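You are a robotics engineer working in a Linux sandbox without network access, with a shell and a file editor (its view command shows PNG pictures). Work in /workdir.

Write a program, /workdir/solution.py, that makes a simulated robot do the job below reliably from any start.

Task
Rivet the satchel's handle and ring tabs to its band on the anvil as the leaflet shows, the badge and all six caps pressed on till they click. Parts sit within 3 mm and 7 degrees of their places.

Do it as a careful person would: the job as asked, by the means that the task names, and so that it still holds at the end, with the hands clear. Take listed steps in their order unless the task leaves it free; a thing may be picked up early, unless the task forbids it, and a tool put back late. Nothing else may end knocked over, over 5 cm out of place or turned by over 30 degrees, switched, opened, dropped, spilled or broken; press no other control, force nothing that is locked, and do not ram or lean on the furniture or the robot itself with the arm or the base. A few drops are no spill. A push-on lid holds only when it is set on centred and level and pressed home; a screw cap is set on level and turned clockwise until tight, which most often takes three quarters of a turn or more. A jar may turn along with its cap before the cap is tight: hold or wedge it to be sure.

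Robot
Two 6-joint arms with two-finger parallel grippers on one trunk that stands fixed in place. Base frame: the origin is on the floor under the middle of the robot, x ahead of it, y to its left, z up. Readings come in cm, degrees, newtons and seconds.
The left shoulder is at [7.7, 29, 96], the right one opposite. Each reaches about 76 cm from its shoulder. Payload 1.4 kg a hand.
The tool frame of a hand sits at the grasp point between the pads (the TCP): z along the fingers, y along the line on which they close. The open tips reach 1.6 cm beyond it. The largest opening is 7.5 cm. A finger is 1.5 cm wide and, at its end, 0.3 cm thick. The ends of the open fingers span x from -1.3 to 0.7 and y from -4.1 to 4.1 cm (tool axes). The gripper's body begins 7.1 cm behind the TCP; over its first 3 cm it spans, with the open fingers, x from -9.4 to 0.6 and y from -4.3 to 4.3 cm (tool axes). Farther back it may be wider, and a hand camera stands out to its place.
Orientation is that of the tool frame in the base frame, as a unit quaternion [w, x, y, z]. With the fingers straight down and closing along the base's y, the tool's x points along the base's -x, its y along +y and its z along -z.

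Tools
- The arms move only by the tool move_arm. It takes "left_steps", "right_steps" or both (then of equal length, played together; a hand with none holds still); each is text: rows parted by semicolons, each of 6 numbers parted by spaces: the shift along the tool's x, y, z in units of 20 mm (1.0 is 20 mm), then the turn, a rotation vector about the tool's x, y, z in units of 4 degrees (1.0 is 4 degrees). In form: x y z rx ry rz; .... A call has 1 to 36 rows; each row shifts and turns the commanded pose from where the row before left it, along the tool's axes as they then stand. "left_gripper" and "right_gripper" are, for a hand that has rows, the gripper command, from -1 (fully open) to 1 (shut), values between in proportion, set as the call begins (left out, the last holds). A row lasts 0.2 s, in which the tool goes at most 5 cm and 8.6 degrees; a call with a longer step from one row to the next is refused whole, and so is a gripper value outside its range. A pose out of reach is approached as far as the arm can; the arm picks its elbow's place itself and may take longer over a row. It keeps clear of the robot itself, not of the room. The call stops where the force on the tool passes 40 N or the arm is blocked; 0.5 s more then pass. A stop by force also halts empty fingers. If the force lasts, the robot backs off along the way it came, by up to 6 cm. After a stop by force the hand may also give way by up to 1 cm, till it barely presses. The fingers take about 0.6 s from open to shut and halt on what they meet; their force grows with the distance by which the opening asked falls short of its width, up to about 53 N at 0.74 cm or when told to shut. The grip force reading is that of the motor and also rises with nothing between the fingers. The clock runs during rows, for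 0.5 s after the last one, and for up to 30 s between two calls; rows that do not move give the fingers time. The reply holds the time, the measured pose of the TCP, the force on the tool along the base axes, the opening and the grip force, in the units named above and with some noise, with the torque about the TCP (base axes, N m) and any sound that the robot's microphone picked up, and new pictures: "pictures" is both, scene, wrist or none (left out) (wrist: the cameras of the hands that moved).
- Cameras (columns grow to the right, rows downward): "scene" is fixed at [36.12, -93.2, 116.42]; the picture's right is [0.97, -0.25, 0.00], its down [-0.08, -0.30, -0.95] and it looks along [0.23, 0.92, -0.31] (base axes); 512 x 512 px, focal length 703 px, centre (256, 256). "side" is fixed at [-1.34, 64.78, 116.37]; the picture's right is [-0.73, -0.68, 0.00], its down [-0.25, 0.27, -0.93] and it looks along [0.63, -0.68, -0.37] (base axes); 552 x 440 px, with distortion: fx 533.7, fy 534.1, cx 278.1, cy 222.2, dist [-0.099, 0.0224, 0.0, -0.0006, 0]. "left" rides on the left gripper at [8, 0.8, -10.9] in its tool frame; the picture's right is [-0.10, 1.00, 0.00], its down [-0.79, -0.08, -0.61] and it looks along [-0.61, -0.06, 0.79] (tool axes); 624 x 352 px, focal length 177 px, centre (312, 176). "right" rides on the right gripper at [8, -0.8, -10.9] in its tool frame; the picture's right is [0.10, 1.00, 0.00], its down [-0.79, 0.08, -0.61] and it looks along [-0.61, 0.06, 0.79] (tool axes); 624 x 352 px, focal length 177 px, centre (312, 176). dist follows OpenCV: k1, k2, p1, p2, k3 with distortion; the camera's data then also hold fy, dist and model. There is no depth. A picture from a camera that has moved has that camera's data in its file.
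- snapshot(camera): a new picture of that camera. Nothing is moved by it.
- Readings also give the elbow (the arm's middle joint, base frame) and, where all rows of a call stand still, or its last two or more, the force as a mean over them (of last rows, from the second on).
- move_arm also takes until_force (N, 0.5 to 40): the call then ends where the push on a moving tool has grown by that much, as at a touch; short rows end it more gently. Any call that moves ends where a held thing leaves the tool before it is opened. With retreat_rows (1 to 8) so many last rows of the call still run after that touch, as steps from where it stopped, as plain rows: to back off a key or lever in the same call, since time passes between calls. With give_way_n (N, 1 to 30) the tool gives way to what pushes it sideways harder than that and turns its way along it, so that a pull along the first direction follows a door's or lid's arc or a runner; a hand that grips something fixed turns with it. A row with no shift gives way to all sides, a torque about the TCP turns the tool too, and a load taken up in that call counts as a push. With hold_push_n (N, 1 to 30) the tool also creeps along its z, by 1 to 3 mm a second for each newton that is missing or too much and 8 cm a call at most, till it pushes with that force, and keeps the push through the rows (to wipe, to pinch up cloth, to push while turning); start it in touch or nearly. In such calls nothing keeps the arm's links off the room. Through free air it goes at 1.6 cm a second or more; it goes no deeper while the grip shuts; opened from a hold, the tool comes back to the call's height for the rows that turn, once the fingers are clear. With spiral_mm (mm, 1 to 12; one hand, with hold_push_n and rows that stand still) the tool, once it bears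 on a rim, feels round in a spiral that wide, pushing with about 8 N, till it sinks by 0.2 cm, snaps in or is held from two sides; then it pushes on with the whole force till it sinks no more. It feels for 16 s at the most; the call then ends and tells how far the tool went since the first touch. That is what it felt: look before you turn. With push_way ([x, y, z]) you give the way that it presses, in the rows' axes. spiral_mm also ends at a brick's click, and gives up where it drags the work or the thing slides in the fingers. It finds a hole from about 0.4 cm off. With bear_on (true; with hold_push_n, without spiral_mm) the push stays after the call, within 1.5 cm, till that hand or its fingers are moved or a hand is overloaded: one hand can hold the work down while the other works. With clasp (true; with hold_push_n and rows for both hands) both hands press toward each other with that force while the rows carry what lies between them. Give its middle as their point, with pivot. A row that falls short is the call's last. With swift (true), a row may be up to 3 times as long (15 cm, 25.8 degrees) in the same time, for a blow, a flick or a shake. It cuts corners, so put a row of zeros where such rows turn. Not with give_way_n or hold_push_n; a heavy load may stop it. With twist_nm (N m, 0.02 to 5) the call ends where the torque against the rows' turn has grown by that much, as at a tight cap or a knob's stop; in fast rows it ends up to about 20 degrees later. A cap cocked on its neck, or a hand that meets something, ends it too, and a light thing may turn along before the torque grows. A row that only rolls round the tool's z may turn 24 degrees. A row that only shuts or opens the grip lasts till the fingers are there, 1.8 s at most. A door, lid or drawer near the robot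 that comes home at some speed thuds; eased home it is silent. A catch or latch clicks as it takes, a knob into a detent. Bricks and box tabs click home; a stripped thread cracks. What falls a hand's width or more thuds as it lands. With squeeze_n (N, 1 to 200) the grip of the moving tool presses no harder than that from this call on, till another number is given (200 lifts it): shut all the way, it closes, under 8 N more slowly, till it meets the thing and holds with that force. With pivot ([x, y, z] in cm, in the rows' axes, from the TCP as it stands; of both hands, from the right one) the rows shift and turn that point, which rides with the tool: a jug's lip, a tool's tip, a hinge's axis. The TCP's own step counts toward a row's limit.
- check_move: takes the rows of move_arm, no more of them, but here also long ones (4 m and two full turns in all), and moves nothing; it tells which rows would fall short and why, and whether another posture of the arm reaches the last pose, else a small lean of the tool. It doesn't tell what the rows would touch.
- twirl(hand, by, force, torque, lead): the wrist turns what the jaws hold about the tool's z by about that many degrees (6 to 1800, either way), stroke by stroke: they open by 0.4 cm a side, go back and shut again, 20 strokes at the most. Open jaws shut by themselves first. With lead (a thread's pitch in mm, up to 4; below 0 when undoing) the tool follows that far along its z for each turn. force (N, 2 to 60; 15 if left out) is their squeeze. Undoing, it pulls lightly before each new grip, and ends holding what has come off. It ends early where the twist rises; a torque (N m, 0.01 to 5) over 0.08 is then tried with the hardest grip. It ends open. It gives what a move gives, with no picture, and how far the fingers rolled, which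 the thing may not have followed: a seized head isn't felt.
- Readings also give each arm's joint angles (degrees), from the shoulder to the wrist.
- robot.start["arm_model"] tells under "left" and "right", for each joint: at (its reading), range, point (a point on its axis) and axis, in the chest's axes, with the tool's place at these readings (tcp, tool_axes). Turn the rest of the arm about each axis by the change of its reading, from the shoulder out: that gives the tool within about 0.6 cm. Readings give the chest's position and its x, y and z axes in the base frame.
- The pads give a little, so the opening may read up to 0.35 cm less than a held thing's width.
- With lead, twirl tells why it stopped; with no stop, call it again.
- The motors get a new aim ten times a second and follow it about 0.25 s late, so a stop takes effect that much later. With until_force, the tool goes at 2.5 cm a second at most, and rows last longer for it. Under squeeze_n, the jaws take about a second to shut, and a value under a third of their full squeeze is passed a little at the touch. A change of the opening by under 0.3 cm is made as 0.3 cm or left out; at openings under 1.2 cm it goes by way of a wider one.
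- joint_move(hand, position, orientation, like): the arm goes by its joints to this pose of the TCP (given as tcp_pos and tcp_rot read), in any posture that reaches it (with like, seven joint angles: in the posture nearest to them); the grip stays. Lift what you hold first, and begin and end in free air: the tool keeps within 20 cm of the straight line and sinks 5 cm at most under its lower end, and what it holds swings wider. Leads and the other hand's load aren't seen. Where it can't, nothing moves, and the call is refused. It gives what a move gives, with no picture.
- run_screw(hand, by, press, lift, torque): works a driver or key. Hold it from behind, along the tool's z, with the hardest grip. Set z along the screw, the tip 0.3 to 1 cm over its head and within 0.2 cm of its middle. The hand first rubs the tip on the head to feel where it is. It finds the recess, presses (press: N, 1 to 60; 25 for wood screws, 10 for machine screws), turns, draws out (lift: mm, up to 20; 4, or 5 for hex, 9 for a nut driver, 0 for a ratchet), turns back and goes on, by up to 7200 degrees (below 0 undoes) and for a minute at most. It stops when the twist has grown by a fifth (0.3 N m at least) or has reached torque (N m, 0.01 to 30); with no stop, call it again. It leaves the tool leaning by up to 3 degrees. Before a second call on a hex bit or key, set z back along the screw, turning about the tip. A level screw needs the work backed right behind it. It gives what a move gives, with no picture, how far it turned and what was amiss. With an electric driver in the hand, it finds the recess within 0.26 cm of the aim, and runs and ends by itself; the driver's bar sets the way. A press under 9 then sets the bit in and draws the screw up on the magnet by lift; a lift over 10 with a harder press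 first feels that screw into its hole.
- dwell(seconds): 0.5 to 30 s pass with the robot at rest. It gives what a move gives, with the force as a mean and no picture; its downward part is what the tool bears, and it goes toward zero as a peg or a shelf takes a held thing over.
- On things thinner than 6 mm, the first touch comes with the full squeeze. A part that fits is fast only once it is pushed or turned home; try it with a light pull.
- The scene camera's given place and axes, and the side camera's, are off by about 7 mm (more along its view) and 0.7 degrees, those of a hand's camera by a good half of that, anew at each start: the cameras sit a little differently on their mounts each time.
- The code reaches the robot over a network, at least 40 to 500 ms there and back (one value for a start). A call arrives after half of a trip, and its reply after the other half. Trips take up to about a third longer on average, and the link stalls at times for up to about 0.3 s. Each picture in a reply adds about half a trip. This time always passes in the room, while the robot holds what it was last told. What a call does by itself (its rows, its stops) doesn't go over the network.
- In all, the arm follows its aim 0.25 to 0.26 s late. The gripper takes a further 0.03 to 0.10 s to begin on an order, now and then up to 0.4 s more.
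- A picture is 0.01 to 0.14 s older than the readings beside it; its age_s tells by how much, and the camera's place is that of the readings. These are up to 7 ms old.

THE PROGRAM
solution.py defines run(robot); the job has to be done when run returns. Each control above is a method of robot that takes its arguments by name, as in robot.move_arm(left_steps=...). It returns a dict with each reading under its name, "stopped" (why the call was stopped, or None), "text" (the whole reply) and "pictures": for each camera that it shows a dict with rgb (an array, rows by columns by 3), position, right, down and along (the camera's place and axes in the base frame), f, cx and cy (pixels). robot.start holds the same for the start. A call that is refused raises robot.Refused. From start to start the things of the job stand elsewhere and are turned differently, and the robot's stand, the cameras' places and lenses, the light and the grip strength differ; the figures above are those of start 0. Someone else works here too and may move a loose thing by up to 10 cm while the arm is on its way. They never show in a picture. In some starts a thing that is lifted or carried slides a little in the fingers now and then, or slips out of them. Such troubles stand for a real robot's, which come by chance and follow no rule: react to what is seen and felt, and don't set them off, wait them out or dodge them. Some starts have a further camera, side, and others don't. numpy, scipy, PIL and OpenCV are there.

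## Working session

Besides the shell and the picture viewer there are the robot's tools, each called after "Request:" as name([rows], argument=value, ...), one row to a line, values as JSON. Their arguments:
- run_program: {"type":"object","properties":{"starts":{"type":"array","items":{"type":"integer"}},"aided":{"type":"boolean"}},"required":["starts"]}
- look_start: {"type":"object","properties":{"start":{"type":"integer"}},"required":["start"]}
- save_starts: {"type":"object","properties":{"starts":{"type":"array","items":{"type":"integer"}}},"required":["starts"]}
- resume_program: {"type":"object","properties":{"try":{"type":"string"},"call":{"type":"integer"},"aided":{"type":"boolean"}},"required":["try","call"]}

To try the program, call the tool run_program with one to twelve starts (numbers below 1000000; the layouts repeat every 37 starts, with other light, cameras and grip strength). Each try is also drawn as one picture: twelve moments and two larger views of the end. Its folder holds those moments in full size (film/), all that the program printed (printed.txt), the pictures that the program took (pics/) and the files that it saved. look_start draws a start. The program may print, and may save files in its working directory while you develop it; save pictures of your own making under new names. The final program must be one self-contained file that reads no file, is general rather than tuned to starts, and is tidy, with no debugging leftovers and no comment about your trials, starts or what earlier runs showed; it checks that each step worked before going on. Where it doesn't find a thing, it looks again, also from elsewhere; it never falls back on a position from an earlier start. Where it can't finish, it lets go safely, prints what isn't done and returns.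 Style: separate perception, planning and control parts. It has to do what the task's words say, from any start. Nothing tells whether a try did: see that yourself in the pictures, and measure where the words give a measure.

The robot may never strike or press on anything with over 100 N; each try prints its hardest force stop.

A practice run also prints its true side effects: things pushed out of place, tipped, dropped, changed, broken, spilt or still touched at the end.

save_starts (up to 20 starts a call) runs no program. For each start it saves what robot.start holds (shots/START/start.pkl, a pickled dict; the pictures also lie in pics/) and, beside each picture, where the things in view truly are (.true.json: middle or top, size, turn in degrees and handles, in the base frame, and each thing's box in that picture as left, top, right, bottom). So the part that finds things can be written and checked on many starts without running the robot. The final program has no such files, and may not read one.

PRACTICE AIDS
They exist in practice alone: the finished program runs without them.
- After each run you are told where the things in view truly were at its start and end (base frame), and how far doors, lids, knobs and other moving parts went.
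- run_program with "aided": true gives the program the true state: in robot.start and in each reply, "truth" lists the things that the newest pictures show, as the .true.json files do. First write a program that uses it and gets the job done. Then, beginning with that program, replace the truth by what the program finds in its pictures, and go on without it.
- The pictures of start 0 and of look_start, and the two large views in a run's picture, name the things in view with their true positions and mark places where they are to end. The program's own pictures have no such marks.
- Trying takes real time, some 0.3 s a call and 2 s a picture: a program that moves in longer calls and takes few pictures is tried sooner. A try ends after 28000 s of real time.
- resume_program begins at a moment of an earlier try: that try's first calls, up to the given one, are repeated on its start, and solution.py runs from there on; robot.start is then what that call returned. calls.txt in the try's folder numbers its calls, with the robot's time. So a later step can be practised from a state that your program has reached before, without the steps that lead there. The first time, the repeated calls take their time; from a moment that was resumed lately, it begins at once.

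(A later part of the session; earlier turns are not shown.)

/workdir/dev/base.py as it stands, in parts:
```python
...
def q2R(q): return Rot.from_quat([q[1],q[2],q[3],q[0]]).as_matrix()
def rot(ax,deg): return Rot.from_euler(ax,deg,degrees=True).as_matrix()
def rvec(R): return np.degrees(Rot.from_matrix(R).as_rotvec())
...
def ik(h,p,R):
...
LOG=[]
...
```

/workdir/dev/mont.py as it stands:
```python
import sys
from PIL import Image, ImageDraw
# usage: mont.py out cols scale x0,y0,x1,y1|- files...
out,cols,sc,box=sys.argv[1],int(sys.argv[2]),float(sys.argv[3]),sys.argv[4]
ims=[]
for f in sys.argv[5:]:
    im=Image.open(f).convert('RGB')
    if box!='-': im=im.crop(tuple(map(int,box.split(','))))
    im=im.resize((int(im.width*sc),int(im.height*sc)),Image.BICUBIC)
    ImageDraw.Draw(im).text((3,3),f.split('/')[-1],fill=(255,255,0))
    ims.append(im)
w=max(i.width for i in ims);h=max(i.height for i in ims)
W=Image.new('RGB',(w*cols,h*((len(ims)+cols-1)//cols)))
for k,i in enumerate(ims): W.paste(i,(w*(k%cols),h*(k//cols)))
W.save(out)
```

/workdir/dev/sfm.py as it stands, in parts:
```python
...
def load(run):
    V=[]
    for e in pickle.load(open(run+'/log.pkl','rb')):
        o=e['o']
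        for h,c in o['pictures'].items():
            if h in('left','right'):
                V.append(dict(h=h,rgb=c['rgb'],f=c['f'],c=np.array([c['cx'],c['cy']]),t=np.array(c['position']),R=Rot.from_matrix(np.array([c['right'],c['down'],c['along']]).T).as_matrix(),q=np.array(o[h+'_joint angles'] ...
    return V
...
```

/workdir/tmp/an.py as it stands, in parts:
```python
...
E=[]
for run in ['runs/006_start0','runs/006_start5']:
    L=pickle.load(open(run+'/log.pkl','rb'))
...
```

View /workdir/tmp/a.png

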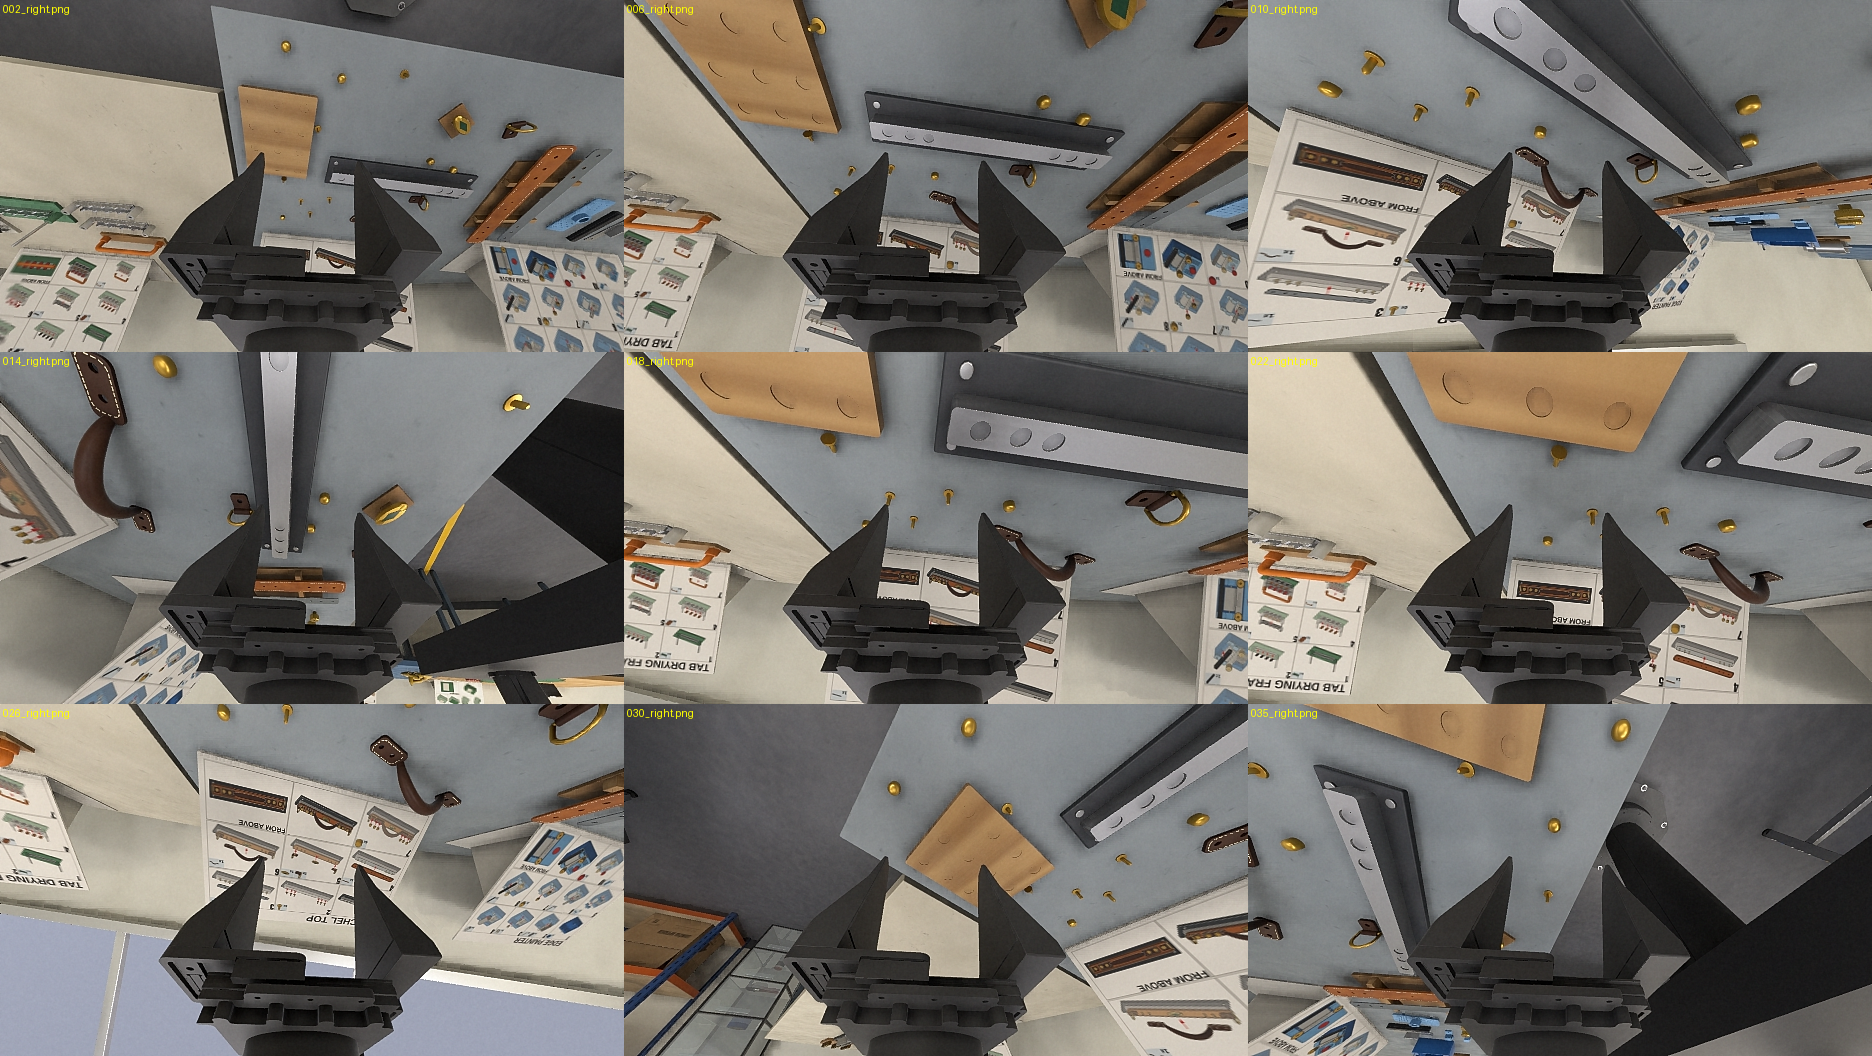

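```bash
cd /workdir; sed -n '57,200p' runs/006_start0/solution.py; echo ------; sed -n '57,200p' runs/007_start0/solution.py; python - <<'E'
import sys; sys.path.insert(0,'dev')
from base import *
L=pickle.load(open('runs/006_start0/log.pkl','rb'))
print(len(L)); print(L[3]['o']['text'])
for i,e in enumerate(L[:75]):
    o=e['o'];h=e['h']; p=np.array(o[h+'_tcp_pos']); R=q2R(o[h+'_tcp_rot'])
    print(i,e['cp'].round(2),((p-e['cp'])*10).round(1),(ik(h,p,R)-ik(h,e['cp'],e['cR'])).round(2))
E
```

```text
def save(): pickle.dump(LOG,open('log.pkl','wb'))
def run(robot):
    a=Arm(robot,'right'); rng=np.random.default_rng(0)
    P=np.array([48,-10,84.]); R=down(20,15)
    a.go(P,R)
    def tag(t): LOG[-1]['tag']=t
    # ramps
    for ax in range(3):
        for d in [.04]*14+[-.04]*14:
            a.go(a.cp+np.eye(3)[ax]*d,R); tag('ramp%d'%ax)
    for i in range(6):
        a.upd(robot.dwell(seconds=2)); LOG.append(dict(h='right',cp=a.cp.copy(),cR=a.cR.copy(),o=a.o,tag='dwell'))
    for name,amp,n,per in [('plain',0,0,1),('d4_16',.4,16,4),('d3_24',.3,24,4),('d4_16p2',.4,16,2),('d6_16p2',.6,24,2),('d3_24p6',.3,24,6)]:
        for k in range(12):
            T=P+rng.uniform(-1.5,1.5,3)
            rows=a.rows(T,R)
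            for i in range(n):
                s=amp*(1-(i+1)/n); ph=2*np.pi*i/per
                d=np.array([np.cos(ph),np.cos(ph+.5),np.cos(ph-.7)])*s
                rows+=a.rows(T+d,rot('xyz',np.array([1,-1,1])*np.cos(ph)*s*2)@R)
            a.send(rows+[[0]*6]); tag(name)
    save()
------
def save(): pickle.dump(LOG,open('log.pkl','wb'))
def run(robot):
    a=Arm(robot,'right'); rng=np.random.default_rng(0)
    P=np.array([48,-10,84.]); R=down(0,15)
    a.go(P,R)
    def tag(t): LOG[-1]['tag']=t
    for i in range(10): a.send([[0]*6]); tag('zero')
    for i in range(16): a.send([[0,.001*(-1)**i,0,0,0,0]]); tag('tiny')
    for i in range(16): a.send([[0,.01*(-1)**i,0,0,0,0]]); tag('small')
    for i in range(3): a.send([[0,.004,0,0,0,0]]*36); tag('r004')
    for i in range(3): a.send([[0,.0104,0,0,0,0],[0,-.0096,0,0,0,0]]*18); tag('r0004')
    for i in range(4): a.send([[0,.3,0,0,0,0],[0,-.3,0,0,0,0]]*10); tag('osc')
    for i in range(4): a.send([[0,.3,0,0,0,.5],[0,-.3,0,0,0,-.5]]*10); tag('oscrot')
    for i in range(4): a.send([[0,0,0,0,0,0],[0,0,0,0,0,0]]*10); tag('zeros')
    save()
    for e in LOG: print(e.get('tag'),e['o']['right_tcp_pos'],e['o']['right_joint angles'],e['o'].get('right_mean force'))
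163
time_s: 6.7
left_tcp_pos: [30.52, 13.3, 96.33]
left_tcp_rot: [0.0, 0.002, 1.0, -0.004]
left_ft_force: [0.3, -0.4, -0.5]
left_ft_torque: [-0.01, 0.01, 0.0]
left_grip_width: 7.51
left_grasp_force: 0.0
left_joint angles: [29.8, 13.4, 0.0, 93.3, 73.0, 89.6, 29.6]
left_elbow: [13.11, 26.01, 121.69]
right_tcp_pos: [48.04, -9.84, 84.26]
right_tcp_rot: [0.131, -0.171, 0.976, 0.022]
right_ft_force: [-0.3, -1.0, -0.6]
right_ft_torque: [0.04, 0.01, -0.01]
right_grip_width: 7.51
right_grasp_force: 0.1
right_joint angles: [25.6, 43.5, 0.0, 75.3, 46.0, 91.6, 5.5]
right_elbow: [24.2, -21.33, 115.1]
right joints allow a turn about the tool's z of: [110.0, -120.0]
chest position: [-0.02, 0.0, 96.01]
chest axes: [[1.0, 0.0, 0.0], [0.0, 1.0, 0.0], [0.0, 0.0, 1.0]]
0 [ 48. -10.  84.] [-1.9  1.5  3.2] [ 0.32 -0.71  0.51 -0.04  0.23  0.3 ]
1 [ 48.04 -10.    84.  ] [-0.6  1.5  3.2] [ 0.25 -0.43  0.02  0.16  0.21  0.23]
2 [ 48.08 -10.    84.  ] [-1.   1.5  3.2] [ 0.27 -0.52  0.17  0.1   0.22  0.25]
3 [ 48.12 -10.    84.  ] [-0.8  1.6  2.6] [ 0.27 -0.43  0.16  0.02  0.23  0.36]
4 [ 48.16 -10.    84.  ] [-1.1  1.2  2.6] [ 0.24 -0.54  0.35 -0.06  0.23  0.33]
5 [ 48.2 -10.   84. ] [-1.4  1.1  2.7] [ 0.25 -0.62  0.47 -0.1   0.23  0.34]
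6 [ 48.24 -10.    84.  ] [-1.1  1.4  2.4] [ 0.26 -0.5   0.34 -0.09  0.23  0.35]
7 [ 48.28 -10.    84.  ] [0.3 1.3 2.2] [ 0.18 -0.31  0.06 -0.11  0.26  0.38]
8 [ 48.32 -10.    84.  ] [-0.4  1.7  1.8] [ 0.27 -0.39  0.3  -0.26  0.26  0.35]
9 [ 48.36 -10.    84.  ] [-0.8  1.7  1.8] [ 0.29 -0.48  0.45 -0.33  0.27  0.37]
10 [ 48.4 -10.   84. ] [-0.2  2.1  2.1] [ 0.3  -0.33  0.11 -0.14  0.27  0.39]
11 [ 48.44 -10.    84.  ] [-0.6  2.1  2.2] [ 0.32 -0.42  0.25 -0.19  0.28  0.41]
12 [ 48.48 -10.    84.  ] [-0.8  2.   2. ] [ 0.32 -0.46  0.37 -0.27  0.28  0.41]
13 [ 48.52 -10.    84.  ] [0.2 1.6 1.4] [ 0.23 -0.25  0.14 -0.25  0.25  0.31]
14 [ 48.56 -10.    84.  ] [-0.2  1.7  1.4] [ 0.26 -0.33  0.28 -0.31  0.26  0.34]
15 [ 48.52 -10.    84.  ] [0.1 1.8 1.5] [ 0.25 -0.26  0.13 -0.23  0.26  0.34]
16 [ 48.48 -10.    84.  ] [0.5 1.8 1.4] [ 0.23 -0.16 -0.01 -0.19  0.25  0.32]
17 [ 48.44 -10.    84.  ] [0.5 1.2 1.1] [ 0.15 -0.1  -0.06 -0.09  0.22  0.36]
18 [ 48.4 -10.   84. ] [0.6 1.9 0.9] [ 0.23  0.01 -0.21 -0.05  0.22  0.32]
19 [ 48.36 -10.    84.  ] [-0.9  0.4 -1.4] [ 0.12 -0.09  0.49 -0.42  0.13  0.24]
20 [ 48.32 -10.    84.  ] [-0.8  0.7 -1.8] [ 0.13  0.1   0.24 -0.25  0.11  0.26]
21 [ 48.28 -10.    84.  ] [-1.2  0.5 -1.5] [ 0.16  0.23 -0.07  0.19  0.15  0.17]
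22 [ 48.24 -10.    84.  ] [-0.9  0.5 -1.4] [ 0.18  0.32 -0.25  0.31  0.27  0.18]
23 [ 48.2 -10.   84. ] [-1.4 -0.2 -2. ] [ 0.12  0.28 -0.06  0.26  0.22  0.13]
24 [ 48.16 -10.    84.  ] [-1.  -0.2 -2. ] [ 0.1   0.37 -0.22  0.33  0.21  0.11]
25 [ 48.12 -10.    84.  ] [-1.4 -0.1 -2.6] [ 0.13  0.33 -0.01  0.16  0.22  0.14]
26 [ 48.08 -10.    84.  ] [-1.8 -0.1 -2.3] [0.16 0.23 0.1  0.15 0.21 0.05]
27 [ 48.04 -10.    84.  ] [-1.4 -0.1 -2.4] [ 0.13  0.32 -0.04  0.2   0.21  0.03]
28 [ 48. -10.  84.] [-1.  -0.1 -2.4] [ 0.11  0.41 -0.19  0.26  0.2   0.01]
29 [48.   -9.96 84.  ] [-1.2 -0.1 -2.3] [ 0.12  0.36 -0.13  0.25  0.21  0.02]
30 [48.   -9.92 84.  ] [-1.4  0.  -2.3] [ 0.15  0.33 -0.07  0.22  0.21  0.04]
31 [48.   -9.88 84.  ] [-1.3 -0.7 -2.3] [ 0.06  0.28  0.02  0.18  0.19 -0.04]
32 [48.   -9.84 84.  ] [-1.3 -1.1 -2.3] [ 0.02  0.24  0.09  0.15  0.18 -0.08]
33 [48.  -9.8 84. ] [-1.6 -1.5 -3.1] [-0.01  0.18  0.37 -0.08  0.17 -0.11]
34 [48.   -9.76 84.  ] [-1.9 -1.4 -2.8] [ 0.02  0.11  0.43 -0.06  0.18 -0.08]
35 [48.   -9.72 84.  ] [-1.9 -1.8 -2.8] [-0.08  0.15  0.36  0.05  0.01 -0.16]
36 [48.   -9.68 84.  ] [-1.7 -1.6 -2.6] [-0.06  0.09  0.43 -0.07  0.05 -0.14]
37 [48.   -9.64 84.  ] [-1.1 -0.9 -1.1] [-0.04  0.05  0.15  0.11 -0.03 -0.11]
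38 [48.  -9.6 84. ] [-1.4 -0.5 -0.9] [ 0.02  0.01  0.16  0.13 -0.01 -0.06]
39 [48.   -9.56 84.  ] [-1.3 -0.9 -0.9] [-0.03 -0.01  0.2   0.12 -0.02 -0.1 ]
40 [48.   -9.52 84.  ] [-1.3 -1.2 -0.8] [-0.05 -0.17  0.47 -0.12 -0.   -0.15]
41 [48.   -9.48 84.  ] [-0.6 -1.3 -0.5] [-0.13 -0.19  0.45 -0.22 -0.09 -0.11]
42 [48.   -9.44 84.  ] [-0.8 -0.9 -0.1] [-0.07 -0.22  0.4  -0.14 -0.08 -0.16]
43 [48.   -9.48 84.  ] [-0.9 -0.3 -0.3] [-0.01 -0.15  0.33 -0.12 -0.05  0.03]
44 [48.   -9.52 84.  ] [-0.6  0.9  0.1] [ 0.12  0.01 -0.04  0.08 -0.04  0.02]
45 [48.   -9.56 84.  ] [-0.4  0.8  0.1] [ 0.09  0.03 -0.09  0.1  -0.03  0.1 ]
46 [48.  -9.6 84. ] [-0.3  0.9  0.1] [ 0.1   0.07 -0.14  0.12 -0.03  0.11]
47 [48.   -9.64 84.  ] [-0.6  0.9 -0.6] [ 0.11  0.06  0.03 -0.03 -0.02  0.14]
48 [48.   -9.68 84.  ] [-0.7  0.6 -0.7] [ 0.12  0.04  0.08 -0.03  0.1   0.25]
49 [48.   -9.72 84.  ] [-1.   0.9 -1.2] [ 0.16  0.15 -0.01  0.05  0.07  0.19]
50 [48.   -9.76 84.  ] [-1.   1.3 -1.2] [ 0.2   0.2  -0.08  0.09  0.08  0.23]
51 [48.  -9.8 84. ] [-1.   1.6 -1.2] [ 0.24  0.23 -0.13  0.11  0.09  0.26]
52 [48.   -9.84 84.  ] [-1.2  1.7 -0.9] [ 0.26  0.18 -0.11  0.14  0.1   0.28]
53 [48.   -9.88 84.  ] [-1.2  1.8 -1.1] [ 0.27  0.2  -0.11  0.11  0.1   0.29]
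54 [48.   -9.92 84.  ] [-1.2  2.2 -1.1] [ 0.32  0.24 -0.18  0.14  0.11  0.34]
55 [48.   -9.96 84.  ] [-1.6  1.5 -2.4] [ 0.28  0.41 -0.2   0.24  0.15  0.29]
56 [ 48. -10.  84.] [-1.6  1.9 -2.2] [ 0.32  0.44 -0.29  0.31  0.16  0.34]
57 [ 48.   -10.    84.04] [-1.4  2.  -1.8] [ 0.32  0.47 -0.43  0.42  0.16  0.34]
58 [ 48.   -10.    84.08] [-1.3  2.  -2.1] [ 0.33  0.4  -0.24  0.18  0.19  0.34]
59 [ 48.   -10.    84.12] [-1.3  1.7 -2.5] [ 0.29  0.4  -0.13  0.08  0.18  0.31]
60 [ 48.   -10.    84.16] [-1.3  1.8 -2.7] [ 0.31  0.42 -0.13  0.05  0.19  0.32]
61 [ 48.  -10.   84.2] [-2.2  1.6 -2.7] [ 0.33  0.21  0.25 -0.11  0.19  0.34]
62 [ 48.   -10.    84.24] [-2.1  1.4 -3. ] [ 0.3   0.22  0.29 -0.17  0.19  0.32]
63 [ 48.   -10.    84.28] [-2.4  1.5 -3.5] [ 0.33  0.31  0.24 -0.1   0.15  0.23]
64 [ 48.   -10.    84.32] [-2.6  1.5 -3.6] [0.32 0.39 0.13 0.05 0.12 0.23]
65 [ 48.   -10.    84.36] [-2.6  1.5 -4. ] [ 0.32  0.41  0.18 -0.02  0.12  0.23]
66 [ 48.  -10.   84.4] [-2.6  1.5 -4.4] [ 0.32  0.44  0.23 -0.1   0.12  0.23]
67 [ 48.   -10.    84.44] [-2.6  0.  -3.7] [ 0.15  0.23  0.42 -0.09  0.09  0.18]
68 [ 48.   -10.    84.48] [-2.7  0.2 -4.1] [ 0.18  0.25  0.48 -0.17  0.09  0.21]
69 [ 48.   -10.    84.52] [-2.7  0.8 -4.2] [ 0.26  0.22  0.57 -0.34  0.13  0.17]
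70 [ 48.   -10.    84.56] [-2.6  0.8 -4.6] [ 0.26  0.26  0.59 -0.39  0.13  0.16]
71 [ 48.   -10.    84.52] [-2.6  0.8 -4.1] [ 0.26  0.23  0.52 -0.3   0.13  0.16]
72 [ 48.   -10.    84.48] [-1.8  0.1 -3.2] [ 0.17  0.3   0.19 -0.01  0.23  0.18]
73 [ 48.   -10.    84.44] [-1.8  0.2 -2.8] [0.18 0.29 0.12 0.08 0.24 0.19]
74 [ 48.  -10.   84.4] [-1.5  0.5 -2.5] [ 0.18  0.23  0.16 -0.05  0.14  0.08]
```

```bash
cd /workdir; python - <<'E'
import sys; sys.path.insert(0,'dev')
from base import *
L=pickle.load(open('runs/007_start0/log.pkl','rb'))
for i,e in enumerate(L):
    o=e['o'];h=e['h']; p=np.array(o[h+'_tcp_pos']); R=q2R(o[h+'_tcp_rot'])
    print(i,e.get('tag'),o['time_s'],((p-e['cp'])*10).round(1),(ik(h,p,R)-ik(h,e['cp'],e['cR'])).round(2))
E
cat runs/007_start0/calls.txt | head -20 | cut -c1-200
```

```text
0 None 3.7 [-1.3  0.8  3.4] [ 0.05 -0.61  0.29  0.13 -0.27  0.08]
1 zero 4.7 [-0.7  1.3  3.7] [ 0.06 -0.6   0.21  0.04 -0.34 -0.03]
2 zero 5.7 [-0.7  1.3  3.8] [ 0.06 -0.61  0.2   0.06 -0.34 -0.03]
3 zero 6.7 [-0.7  1.3  3.8] [ 0.06 -0.61  0.2   0.06 -0.34 -0.03]
4 zero 7.6 [-0.7  1.3  3.8] [ 0.06 -0.61  0.2   0.06 -0.34 -0.03]
5 zero 8.6 [-0.6  1.4  3.8] [ 0.07 -0.57  0.14  0.09 -0.34 -0.03]
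6 zero 9.6 [-0.6  1.4  3.8] [ 0.07 -0.57  0.14  0.09 -0.34 -0.03]
7 zero 10.6 [-0.6  1.4  3.8] [ 0.07 -0.57  0.14  0.09 -0.34 -0.03]
8 zero 11.5 [-0.6  1.4  3.8] [ 0.07 -0.57  0.14  0.09 -0.34 -0.03]
9 zero 12.5 [-0.6  1.4  3.8] [ 0.07 -0.57  0.14  0.09 -0.34 -0.03]
10 zero 13.5 [-0.6  1.4  3.8] [ 0.07 -0.57  0.14  0.09 -0.34 -0.03]
11 tiny 14.5 [-0.6  1.4  3.8] [ 0.07 -0.57  0.14  0.09 -0.34 -0.03]
12 tiny 15.5 [-0.5  1.4  3.8] [ 0.06 -0.55  0.1   0.1  -0.34 -0.03]
13 tiny 16.4 [-0.5  1.4  3.8] [ 0.06 -0.55  0.1   0.1  -0.34 -0.03]
14 tiny 17.4 [-0.5  1.5  3.8] [ 0.07 -0.54  0.08  0.11 -0.34 -0.02]
15 tiny 18.3 [-0.5  1.5  3.8] [ 0.07 -0.54  0.08  0.11 -0.34 -0.02]
16 tiny 19.3 [-0.5  1.5  3.8] [ 0.07 -0.54  0.08  0.11 -0.34 -0.02]
17 tiny 20.2 [-0.5  1.5  3.8] [ 0.07 -0.54  0.08  0.11 -0.34 -0.02]
18 tiny 21.2 [-0.5  1.5  3.8] [ 0.07 -0.54  0.08  0.11 -0.34 -0.02]
19 tiny 22.2 [-0.5  1.5  3.8] [ 0.07 -0.54  0.08  0.11 -0.34 -0.02]
20 tiny 23.1 [-0.4  1.5  3.8] [ 0.07 -0.52  0.05  0.13 -0.34 -0.03]
21 tiny 24.1 [-0.4  1.5  3.8] [ 0.07 -0.52  0.05  0.13 -0.34 -0.03]
22 tiny 25.1 [-0.4  1.5  3.8] [ 0.07 -0.52  0.05  0.13 -0.34 -0.03]
23 tiny 26.0 [-0.4  1.5  3.8] [ 0.07 -0.52  0.05  0.13 -0.34 -0.03]
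24 tiny 27.0 [-0.4  1.5  3.8] [ 0.07 -0.52  0.05  0.13 -0.34 -0.03]
25 tiny 28.0 [-0.4  1.5  3.8] [ 0.07 -0.52  0.05  0.13 -0.34 -0.03]
26 tiny 28.9 [-0.4  1.6  3.8] [ 0.08 -0.51  0.03  0.14 -0.33 -0.01]
27 small 29.9 [-0.4  1.6  3.8] [ 0.08 -0.51  0.03  0.14 -0.33 -0.01]
28 small 30.9 [-0.4  1.2  2.5] [ 0.09 -0.27 -0.11  0.23 -0.17 -0.01]
29 small 31.9 [-0.2  0.9  2.6] [ 0.05 -0.26 -0.14  0.25 -0.18 -0.05]
30 small 32.8 [-0.2  1.1  2.6] [ 0.07 -0.24 -0.17  0.27 -0.18 -0.03]
31 small 33.8 [0.2 0.5 2.6] [-0.03 -0.23 -0.2   0.28 -0.17  0.1 ]
32 small 34.8 [0.  0.9 2.6] [ 0.03 -0.22 -0.21  0.28 -0.17  0.05]
33 small 35.8 [-0.9  0.4  0.7] [ 0.01 -0.25  0.27 -0.07 -0.23  0.03]
34 small 36.8 [-0.9  0.4  0.6] [ 0.01 -0.24  0.28 -0.09 -0.23  0.03]
35 small 37.7 [-0.6  0.3  0.7] [-0.02 -0.19  0.18 -0.03 -0.23  0.01]
36 small 38.7 [-0.6  0.3  0.8] [-0.02 -0.2   0.17 -0.02 -0.23  0.01]
37 small 39.6 [-0.6  0.3  0.8] [-0.02 -0.2   0.17 -0.02 -0.23  0.01]
38 small 40.6 [-0.6  0.3  0.8] [-0.02 -0.2   0.17 -0.02 -0.23  0.01]
39 small 41.5 [0.5 1.3 1.4] [ 0.05  0.   -0.32  0.17 -0.17  0.06]
40 small 42.5 [0.7 1.  1.5] [ 0.03 -0.1  -0.17  0.01 -0.13  0.03]
41 small 43.4 [0.7 1.  1.4] [ 0.03 -0.09 -0.15 -0.01 -0.13  0.03]
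42 small 44.4 [0.7 1.  1.4] [ 0.03 -0.09 -0.15 -0.01 -0.13  0.03]
43 r004 52.3 [0.1 3.7 1.5] [ 0.3   0.12 -0.55  0.26 -0.21  0.32]
44 r004 60.2 [0.8 7.4 2.1] [ 0.67  0.64 -1.61  0.84 -0.12  0.68]
45 r004 68.3 [ 0.  10.9  0.7] [ 1.1   0.95 -1.82  0.79 -0.04  0.99]
46 r0004 76.2 [-0.2 12.1  0.9] [ 1.25  1.03 -2.01  0.91 -0.    1.13]
47 r0004 84.2 [-1.7 11.4 -1.7] [ 1.27  1.22 -1.77  0.9   0.05  1.17]
48 r0004 92.1 [-0.5 11.8 -0.2] [ 1.25  1.17 -2.02  0.94  0.04  1.13]
49 osc 96.9 [-0.1 10.9 -0.5] [ 1.18  1.38 -2.34  1.25  0.18  1.06]
50 osc 101.7 [-1.4 12.3 -2.2] [ 1.42  1.52 -2.2   1.15  0.3   1.41]
51 osc 106.4 [ 0.9 11.9 -0.8] [ 1.29  1.68 -2.8   1.37  0.36  1.15]
52 osc 111.2 [-2.2 12.1 -3.2] [ 1.45  1.39 -1.73  0.82  0.3   1.32]
53 oscrot 116.2 [-3.7 11.8 -3.6] [ 1.47  1.16 -1.24  0.66  0.27  1.47]
54 oscrot 120.9 [-2.8 13.7 -0.3] [ 1.63  0.82 -1.38  0.64  0.32  1.71]
55 oscrot 125.7 [-6.4 11.9 -2.9] [ 1.65  0.45 -0.14  0.19  0.36  1.64]
56 oscrot 130.5 [-7.5 12.  -1.4] [ 1.76 -0.07  0.44 -0.05  0.48  1.73]
57 zeros 135.2 [-7.6 12.  -1.6] [1.75 0.02 0.32 0.08 0.43 1.72]
58 zeros 140.0 [-7.6 11.9 -1.7] [1.74 0.01 0.35 0.05 0.43 1.71]
59 zeros 144.8 [-7.6 11.9 -1.7] [1.74 0.01 0.35 0.05 0.43 1.71]
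60 zeros 149.6 [-7.6 11.8 -1.7] [1.73 0.   0.37 0.04 0.42 1.7 ]
1 3.7 s move_arm
2 4.7 s move_arm
3 5.7 s move_arm
4 6.7 s move_arm
5 7.6 s move_arm
6 8.6 s move_arm
7 9.6 s move_arm
8 10.6 s move_arm
9 11.5 s move_arm
10 12.5 s move_arm
11 13.5 s move_arm
12 14.5 s move_arm
13 15.5 s move_arm
14 16.4 s move_arm
15 17.4 s move_arm
16 18.3 s move_arm
17 19.3 s move_arm
18 20.2 s move_arm
19 21.2 s move_arm
20 22.2 s move_arm
```

```bash
cd /workdir; cat > tmp/drift.py <<'E'
import sys; sys.path.insert(0,'dev')
from base import *
import base
src=open('runs/006_start0/solution.py').read()
for run in ('runs/006_start0','runs/006_start5'):
    L=pickle.load(open(run+'/log.pkl','rb'))
    st=pickle.load(open('shots/%s/start.pkl'%run.split('start')[1],'rb'))
    class Fake:
        start=st; i=0; calls=[]
        def move_arm(s,**k):
            s.calls.append(np.array([[float(v) for v in r.split()] for r in k['right_steps'].split(';')])); s.i+=1; return L[s.i-1]['o']
        def dwell(s,**k):
            s.calls.append(np.zeros((0,6))); s.i+=1; return L[s.i-1]['o']
    g={}; exec(src.replace("pickle.dump(LOG,open('log.pkl','wb'))","None"),g); f=Fake(); f.calls=[]; g['run'](f)
    for name in ('none','base.01','tool.01','tool.01+rot.01','row.01','row.001'):
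        p=np.array(st['right_tcp_pos']); R=q2R(st['right_tcp_rot']); E=[]
        for c,e in zip(f.calls,L):
            for r in c:
                if name=='row.01': r=r.round(2)
                if name=='row.001': r=r.round(3)
                d=r[:3]*2; w=r[3:]*4
                if name.startswith('tool'): d=d.round(2)
                if 'rot' in name: w=w.round(2)
                p=p+R@d; R=R@Rot.from_rotvec(w,degrees=True).as_matrix()
                if name=='base.01': p=p.round(2)
            E.append(np.r_[(e['o']['right_tcp_pos']-p)*10,rvec(q2R(e['o']['right_tcp_rot'])@R.T)])
        E=np.array(E)
        print(name); print(np.array([E[i:i+12].mean(0) for i in range(91,163,12)]).round(2).T[[0,1,2,3,4,5]].tolist())
E
python tmp/drift.py
```

```text
none
[[-1.17, -1.06, -2.61, -4.19, -3.76, -2.87], [1.11, 0.39, -0.27, -2.36, -4.99, -6.77], [-0.45, 0.9, 2.53, 1.73, 1.17, -0.38], [-0.22, -0.02, -0.03, -0.09, 0.02, 0.2], [0.01, -0.01, -0.02, 0.17, -0.05, -0.07], [0.03, 0.05, 0.01, -0.01, -0.13, -0.06]]
base.01
[[-1.86, -3.05, -5.64, -8.42, -8.94, -8.19], [0.6, 0.48, 0.31, -1.04, -2.44, -3.6], [-0.59, 0.7, 3.49, 3.83, 3.28, 2.98], [-0.22, -0.02, -0.03, -0.09, 0.02, 0.2], [0.01, -0.01, -0.02, 0.17, -0.05, -0.07], [0.03, 0.05, 0.01, -0.01, -0.13, -0.06]]
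tool.01
[[-0.9, -0.27, -0.38, -0.9, -0.36, -0.08], [1.1, 0.44, 0.32, -0.03, 0.27, 0.46], [-0.53, -0.59, -0.29, -0.97, -0.3, 0.07], [-0.22, -0.02, -0.03, -0.09, 0.02, 0.2], [0.01, -0.01, -0.02, 0.17, -0.05, -0.07], [0.03, 0.05, 0.01, -0.01, -0.13, -0.06]]
tool.01+rot.01
[[-0.9, -0.26, -0.35, -0.88, -0.32, -0.04], [1.1, 0.44, 0.31, -0.03, 0.26, 0.43], [-0.51, -0.57, -0.26, -0.93, -0.27, 0.14], [-0.18, 0.02, 0.01, -0.06, -0.01, -0.01], [0.08, 0.05, 0.04, 0.22, 0.06, 0.03], [0.01, 0.03, -0.01, 0.04, 0.02, 0.04]]
row.01
[[-1.39, -0.28, -2.11, -1.79, 2.95, 7.69], [1.64, 1.19, -0.0, -3.25, -8.08, -11.56], [0.1, 3.0, 7.53, 9.99, 12.2, 9.62], [-0.06, 0.14, 0.14, 0.08, 0.42, 0.77], [0.1, 0.07, 0.06, 0.25, 0.12, -0.11], [0.18, 0.2, 0.15, 0.14, 0.08, 0.72]]
row.001
[[-1.16, -1.24, -3.12, -4.92, -4.51, -3.62], [1.17, 0.44, -0.11, -1.96, -4.36, -6.03], [-0.47, 0.78, 1.77, 0.55, 0.09, -1.61], [-0.2, -0.01, -0.01, -0.1, -0.04, 0.19], [0.01, -0.02, -0.02, 0.21, 0.05, 0.07], [0.04, 0.06, 0.01, -0.03, -0.19, -0.1]]
none
[[-0.42, -0.68, -2.06, -3.21, -3.53, -2.48], [0.61, -0.44, -0.99, -2.76, -5.3, -7.26], [-2.1, 0.79, 2.39, 2.28, 0.67, -0.4], [-0.14, -0.17, -0.11, -0.11, -0.02, 0.13], [0.1, 0.08, 0.07, 0.11, 0.09, 0.0], [0.03, -0.0, -0.02, -0.04, -0.17, -0.15]]
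base.01
[[-0.41, -1.32, -3.19, -5.5, -7.25, -6.61], [0.3, -0.16, -0.21, -1.24, -2.55, -3.89], [-1.94, 0.89, 3.66, 4.68, 3.08, 3.24], [-0.14, -0.17, -0.11, -0.11, -0.02, 0.13], [0.1, 0.08, 0.07, 0.11, 0.09, 0.0], [0.03, -0.0, -0.02, -0.04, -0.17, -0.15]]
tool.01
[[-0.38, -0.12, -0.05, -0.15, -0.35, 0.07], [0.67, -0.32, -0.33, -0.36, 0.03, 0.03], [-2.28, -0.79, -0.51, -0.52, -0.9, -0.04], [-0.14, -0.17, -0.11, -0.11, -0.02, 0.13], [0.1, 0.08, 0.07, 0.11, 0.09, 0.0], [0.03, -0.0, -0.02, -0.04, -0.17, -0.15]]
tool.01+rot.01
[[-0.4, -0.13, -0.06, -0.15, -0.34, 0.1], [0.72, -0.28, -0.29, -0.32, 0.07, 0.05], [-2.29, -0.8, -0.52, -0.51, -0.89, -0.01], [-0.1, -0.14, -0.07, -0.09, -0.05, -0.1], [0.12, 0.1, 0.09, 0.13, 0.15, 0.05], [0.05, 0.01, -0.01, 0.03, 0.02, -0.02]]
row.01
[[-0.0, 0.74, -0.92, -0.15, 3.84, 8.73], [1.1, 0.31, -0.77, -3.72, -8.45, -12.11], [-2.11, 2.32, 6.82, 9.96, 11.12, 9.0], [-0.1, -0.13, -0.07, -0.07, 0.25, 0.57], [0.03, 0.02, 0.0, 0.05, 0.11, -0.19], [0.13, 0.09, 0.07, 0.05, -0.01, 0.57]]
row.001
[[-0.42, -0.86, -2.57, -3.94, -4.28, -3.24], [0.6, -0.47, -0.9, -2.43, -4.74, -6.6], [-2.13, 0.66, 1.63, 1.09, -0.42, -1.64], [-0.13, -0.16, -0.1, -0.14, -0.09, 0.11], [0.1, 0.08, 0.07, 0.16, 0.19, 0.14], [0.03, -0.01, -0.03, -0.08, -0.24, -0.2]]
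```

```bash
cd /workdir; df -h . | tail -1; python - <<'E'
import pickle
L=pickle.load(open('runs/005_start0/log.pkl','rb'))
o=L[3]['o']
print({k:v for k,v in o.items() if k not in('pictures','text')})
print({k:v for k,v in o['pictures']['right'].items() if k!='rgb'})
s=pickle.load(open('shots/3/start.pkl','rb')); print(s.keys()); print(s['arm_model']['right'])
E
cat runs/005_start0/pics/005_right.json; du -sh runs/005_start0/*; head -8 runs/005_start0/calls.txt; python -c "
import json;d=json.load(open('/workdir/shots/3/pics/000_scene.true.json'));print(d if isinstance(d,dict) else d[:3])" | cut -c1-900
```

```text
/dev/vda        252G  1.8G   80G   3% /
{'stopped': None, 'time_s': 10.5, 'left_tcp_pos': [24.94, 38.23, 100.08], 'left_tcp_rot': [0.001, -0.001, 1.0, 0.001], 'left_ft_force': [-0.2, 0.5, -0.9], 'left_ft_torque': [0.05, 0.0, -0.01], 'left_grip_width': 7.51, 'left_grasp_force': 0.0, 'left_joint angles': [-19.4, -5.3, 0.0, 104.9, 80.3, 90.1, -19.2], 'left_elbow': [5.6, 29.79, 122.3], 'right_tcp_pos': [45.02, -5.01, 86.18], 'right_tcp_rot': [0.0, 0.173, 0.985, 0.002], 'right_ft_force': [-0.4, -1.2, 1.0], 'right_ft_torque': [0.03, -0.02, -0.03], 'right_grip_width': 7.51, 'right_grasp_force': 0.2, 'right_joint angles': [28.5, 55.9, 0.0, 49.3, 74.7, 89.8, 48.4], 'right_elbow': [26.99, -18.61, 110.8], "right joints allow a turn about the tool's z of": [70.0, -170.0], 'chest position': [-0.02, 0.0, 96.01], 'chest axes': [[1.0, 0.0, 0.0], [0.0, 1.0, 0.0], [0.0, 0.0, 1.0]]}
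{'position': array([37.22, -3.03, 97.04]), 'right': array([0.2458, 0.9693, 0.0034]), 'down': array([ 0.7653, -0.1962,  0.6131]), 'along': array([ 0.5949, -0.1481, -0.79  ]), 'f': 176.9, 'cx': 312.0, 'cy': 176.0, 'age_s': 0.113}
dict_keys(['stopped', 'text', 'time_s', 'left_tcp_pos', 'left_tcp_rot', 'left_ft_force', 'left_ft_torque', 'left_grip_width', 'left_grasp_force', 'left_joint angles', 'left_elbow', 'right_tcp_pos', 'right_tcp_rot', 'right_ft_force', 'right_ft_torque', 'right_grip_width', 'right_grasp_force', 'right_joint angles', 'right_elbow', 'chest position', 'chest axes', 'pictures', 'arm_model'])
{'at': [34.1, 21.14, 0.0, 83.39, 75.47, 89.73, 34.03], 'range': [[-148.0, 173.0], [-88.0, 118.0], [0.0, 0.0], [2.0, 175.0], [-88.0, 88.0], [2.0, 178.0], [-118.0, 118.0]], 'point': [[6.0, -30.0, -4.09], [7.65, -28.88, 0.0], [7.65, -28.88, 0.0], [15.54, -23.54, 24.62], [36.42, -9.4, 24.29], [39.7, -7.19, 16.89], [36.42, -9.39, 13.36]], 'axis': [[0.0, 0.0, 1.0], [-0.5606, 0.8281, 0.0], [0.0, 0.0, 0.0], [-0.5606, 0.8281, 0.0], [-0.5606, 0.8281, 0.0], [-0.8281, -0.5606, 0.0], [-0.0026, 0.0039, -1.0]], 'slides': [False, False, False, False, False, False, False], 'tcp': [31.98, -9.34, 0.27], 'tool_axes': [[-1.0, -0.0013, 0.0026], [-0.0013, 1.0, 0.0039], [-0.0026, 0.0039, -1.0]]}
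{"position": [37.22, -3.03, 97.04], "right": [0.2458, 0.9693, 0.0034], "down": [0.7653, -0.1962, 0.6131], "along": [0.5949, -0.1481, -0.79], "f": 176.9, "cx": 312.0, "cy": 176.0, "age_s": 0.113}4.0K	runs/005_start0/calls.txt
2.3M	runs/005_start0/film
1.2M	runs/005_start0/film.png
36M	runs/005_start0/kba.pkl
35M	runs/005_start0/log.pkl
19M	runs/005_start0/pics
12K	runs/005_start0/printed.txt
36M	runs/005_start0/sfm.pkl
8.0K	runs/005_start0/solution.py
1 2.6 s move_arm
2 5.8 s move_arm
3 7.9 s move_arm
4 10.5 s move_arm
5 12.4 s move_arm
6 13.9 s move_arm
7 15.6 s move_arm
8 17.7 s move_arm
{'time_s': 0.0, 'things': [{'name': 'stiffening strip', 'centre': [48.4, 37.7, 76.1], 'size': [26.8, 2.8, 0.2], 'yaw': -6.0, 'tilt': 0, 'foot_top_z': [76.0, 76.1], 'box': [61, 340, 199, 411]}, {'name': 'leather band', 'centre': [47.7, 31.0, 76.2], 'size': [28.4, 4.0, 0.3], 'yaw': -6.0, 'tilt': 0, 'foot_top_z': [76.0, 76.3], 'box': [85, 315, 230, 388]}, {'name': 'rivet post', 'centre': [35.2, 5.2, 74.8], 'size': [1.1, 1.1, 1.6], 'yaw': -50.0, 'tilt': 0, 'foot_top_z': [74.0, 75.6]}, {'name': 'rivet post', 'centre': [52.8, -17.9, 74.8], 'size': [1.1, 1.1, 1.6], 'yaw': 135.0, 'tilt': 0, 'foot_top_z': [74.0, 75.6]}, {'name': 'rivet post', 'centre': [45.5, -13.8, 76.0], 'size': [1.1, 1.1, 1.6], 'yaw': -56.0, 'tilt': 0, 'foot_top_z': [75.2, 76.8]}, {'name': 'rivet post', 'centre': [31.9, 18.6, 74.8], 'size': [1.1, 1.1, 1.6], 'yaw': 95.0, 'tilt': 0, 'foot_top_z': [74.0, 75.6], 'box': [270, 336, 
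```

```bash
cd /workdir; python - <<'E'
import sys; sys.path.insert(0,'dev')
from base import *
L=pickle.load(open('runs/005_start0/log.pkl','rb'))
for h in('left','right'):
    M=[];P=[]
    for e in L:
        o=e['o']
        if h in o['pictures']:
            c=o['pictures'][h]; R=q2R(o[h+'_tcp_rot']); Rc=np.c_[c['right'],c['down'],c['along']]
            M.append(R.T@Rc); P.append(R.T@(c['position']-o[h+'_tcp_pos']))
    m=Rot.from_matrix(M); print(h,np.mean(P,0),np.std(P,0),m.mean().as_rotvec(degrees=True),(m*m.mean().inv()).as_rotvec(degrees=True).std(0)); print(m.mean().as_matrix().round(4))
    M=[];P=[]
    for k in range(37):
        o=pickle.load(open('shots/%d/start.pkl'%k,'rb')); c=o['pictures'][h]; R=q2R(o[h+'_tcp_rot']); Rc=np.c_[c['right'],c['down'],c['along']]
        M.append(R.T@Rc); P.append(R.T@(c['position']-o[h+'_tcp_pos']))
    m=Rot.from_matrix(M); print(h,np.mean(P,0),np.std(P,0),m.mean().as_rotvec(degrees=True),(m*m.mean().inv()).as_rotvec(degrees=True).std(0), {o['pictures'][h]['f']})
print({pickle.load(open('shots/%d/start.pkl'%k,'rb'))['pictures']['left']['f'] for k in range(37)})
print([ (k,pickle.load(open('shots/%d/start.pkl'%k,'rb'))['left_tcp_pos'],pickle.load(open('shots/%d/start.pkl'%k,'rb'))['right_tcp_pos']) for k in range(0,37,4)])
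E
python dev/mont.py tmp/a.png 4 0.75 - $(for k in 1 6 9 12 14 17 20 23 26 29 32 36; do echo shots/$k/pics/000_left.png; done)
```

```text
left [  8.02    0.759 -10.908] [0.034 0.023 0.015] [-28.494 -31.4    91.685] [0.055 0.046 0.048]
[[-0.096 -0.786 -0.61 ]
 [ 0.995 -0.076 -0.059]
 [ 0.    -0.613  0.79 ]]
left [  8.022   0.795 -10.892] [0.039 0.047 0.018] [-28.471 -31.385  91.767] [0.071 0.061 0.062] {176.9}
right [  8.008  -0.744 -10.872] [0.03  0.03  0.017] [-30.578 -27.743  81.024] [0.044 0.056 0.043]
[[ 0.099 -0.787 -0.61 ]
 [ 0.995  0.078  0.06 ]
 [ 0.001 -0.613  0.79 ]]
right [  8.     -0.795 -10.85 ] [0.053 0.046 0.022] [-30.56  -27.729  81.093] [0.067 0.063 0.048] {176.9}
{176.9}
[(0, [30.53, 13.3, 96.33], [26.02, -46.41, 96.16]), (4, [31.31, 11.32, 96.33], [23.91, -48.7, 98.16]), (8, [31.39, 23.73, 96.31], [29.56, -40.39, 96.0]), (12, [34.05, 26.44, 96.29], [28.74, -41.94, 95.96]), (16, [37.36, 19.0, 96.27], [25.37, -9.81, 102.02]), (20, [33.12, 21.43, 96.26], [27.22, -3.38, 96.32]), (24, [31.83, 23.36, 96.28], [31.72, -10.36, 96.29]), (28, [31.42, 11.34, 96.28], [29.72, -15.3, 98.57]), (32, [29.05, 16.23, 98.95], [28.64, -42.21, 95.98]), (36, [29.49, 15.62, 101.93], [32.34, -8.29, 96.27])]
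```

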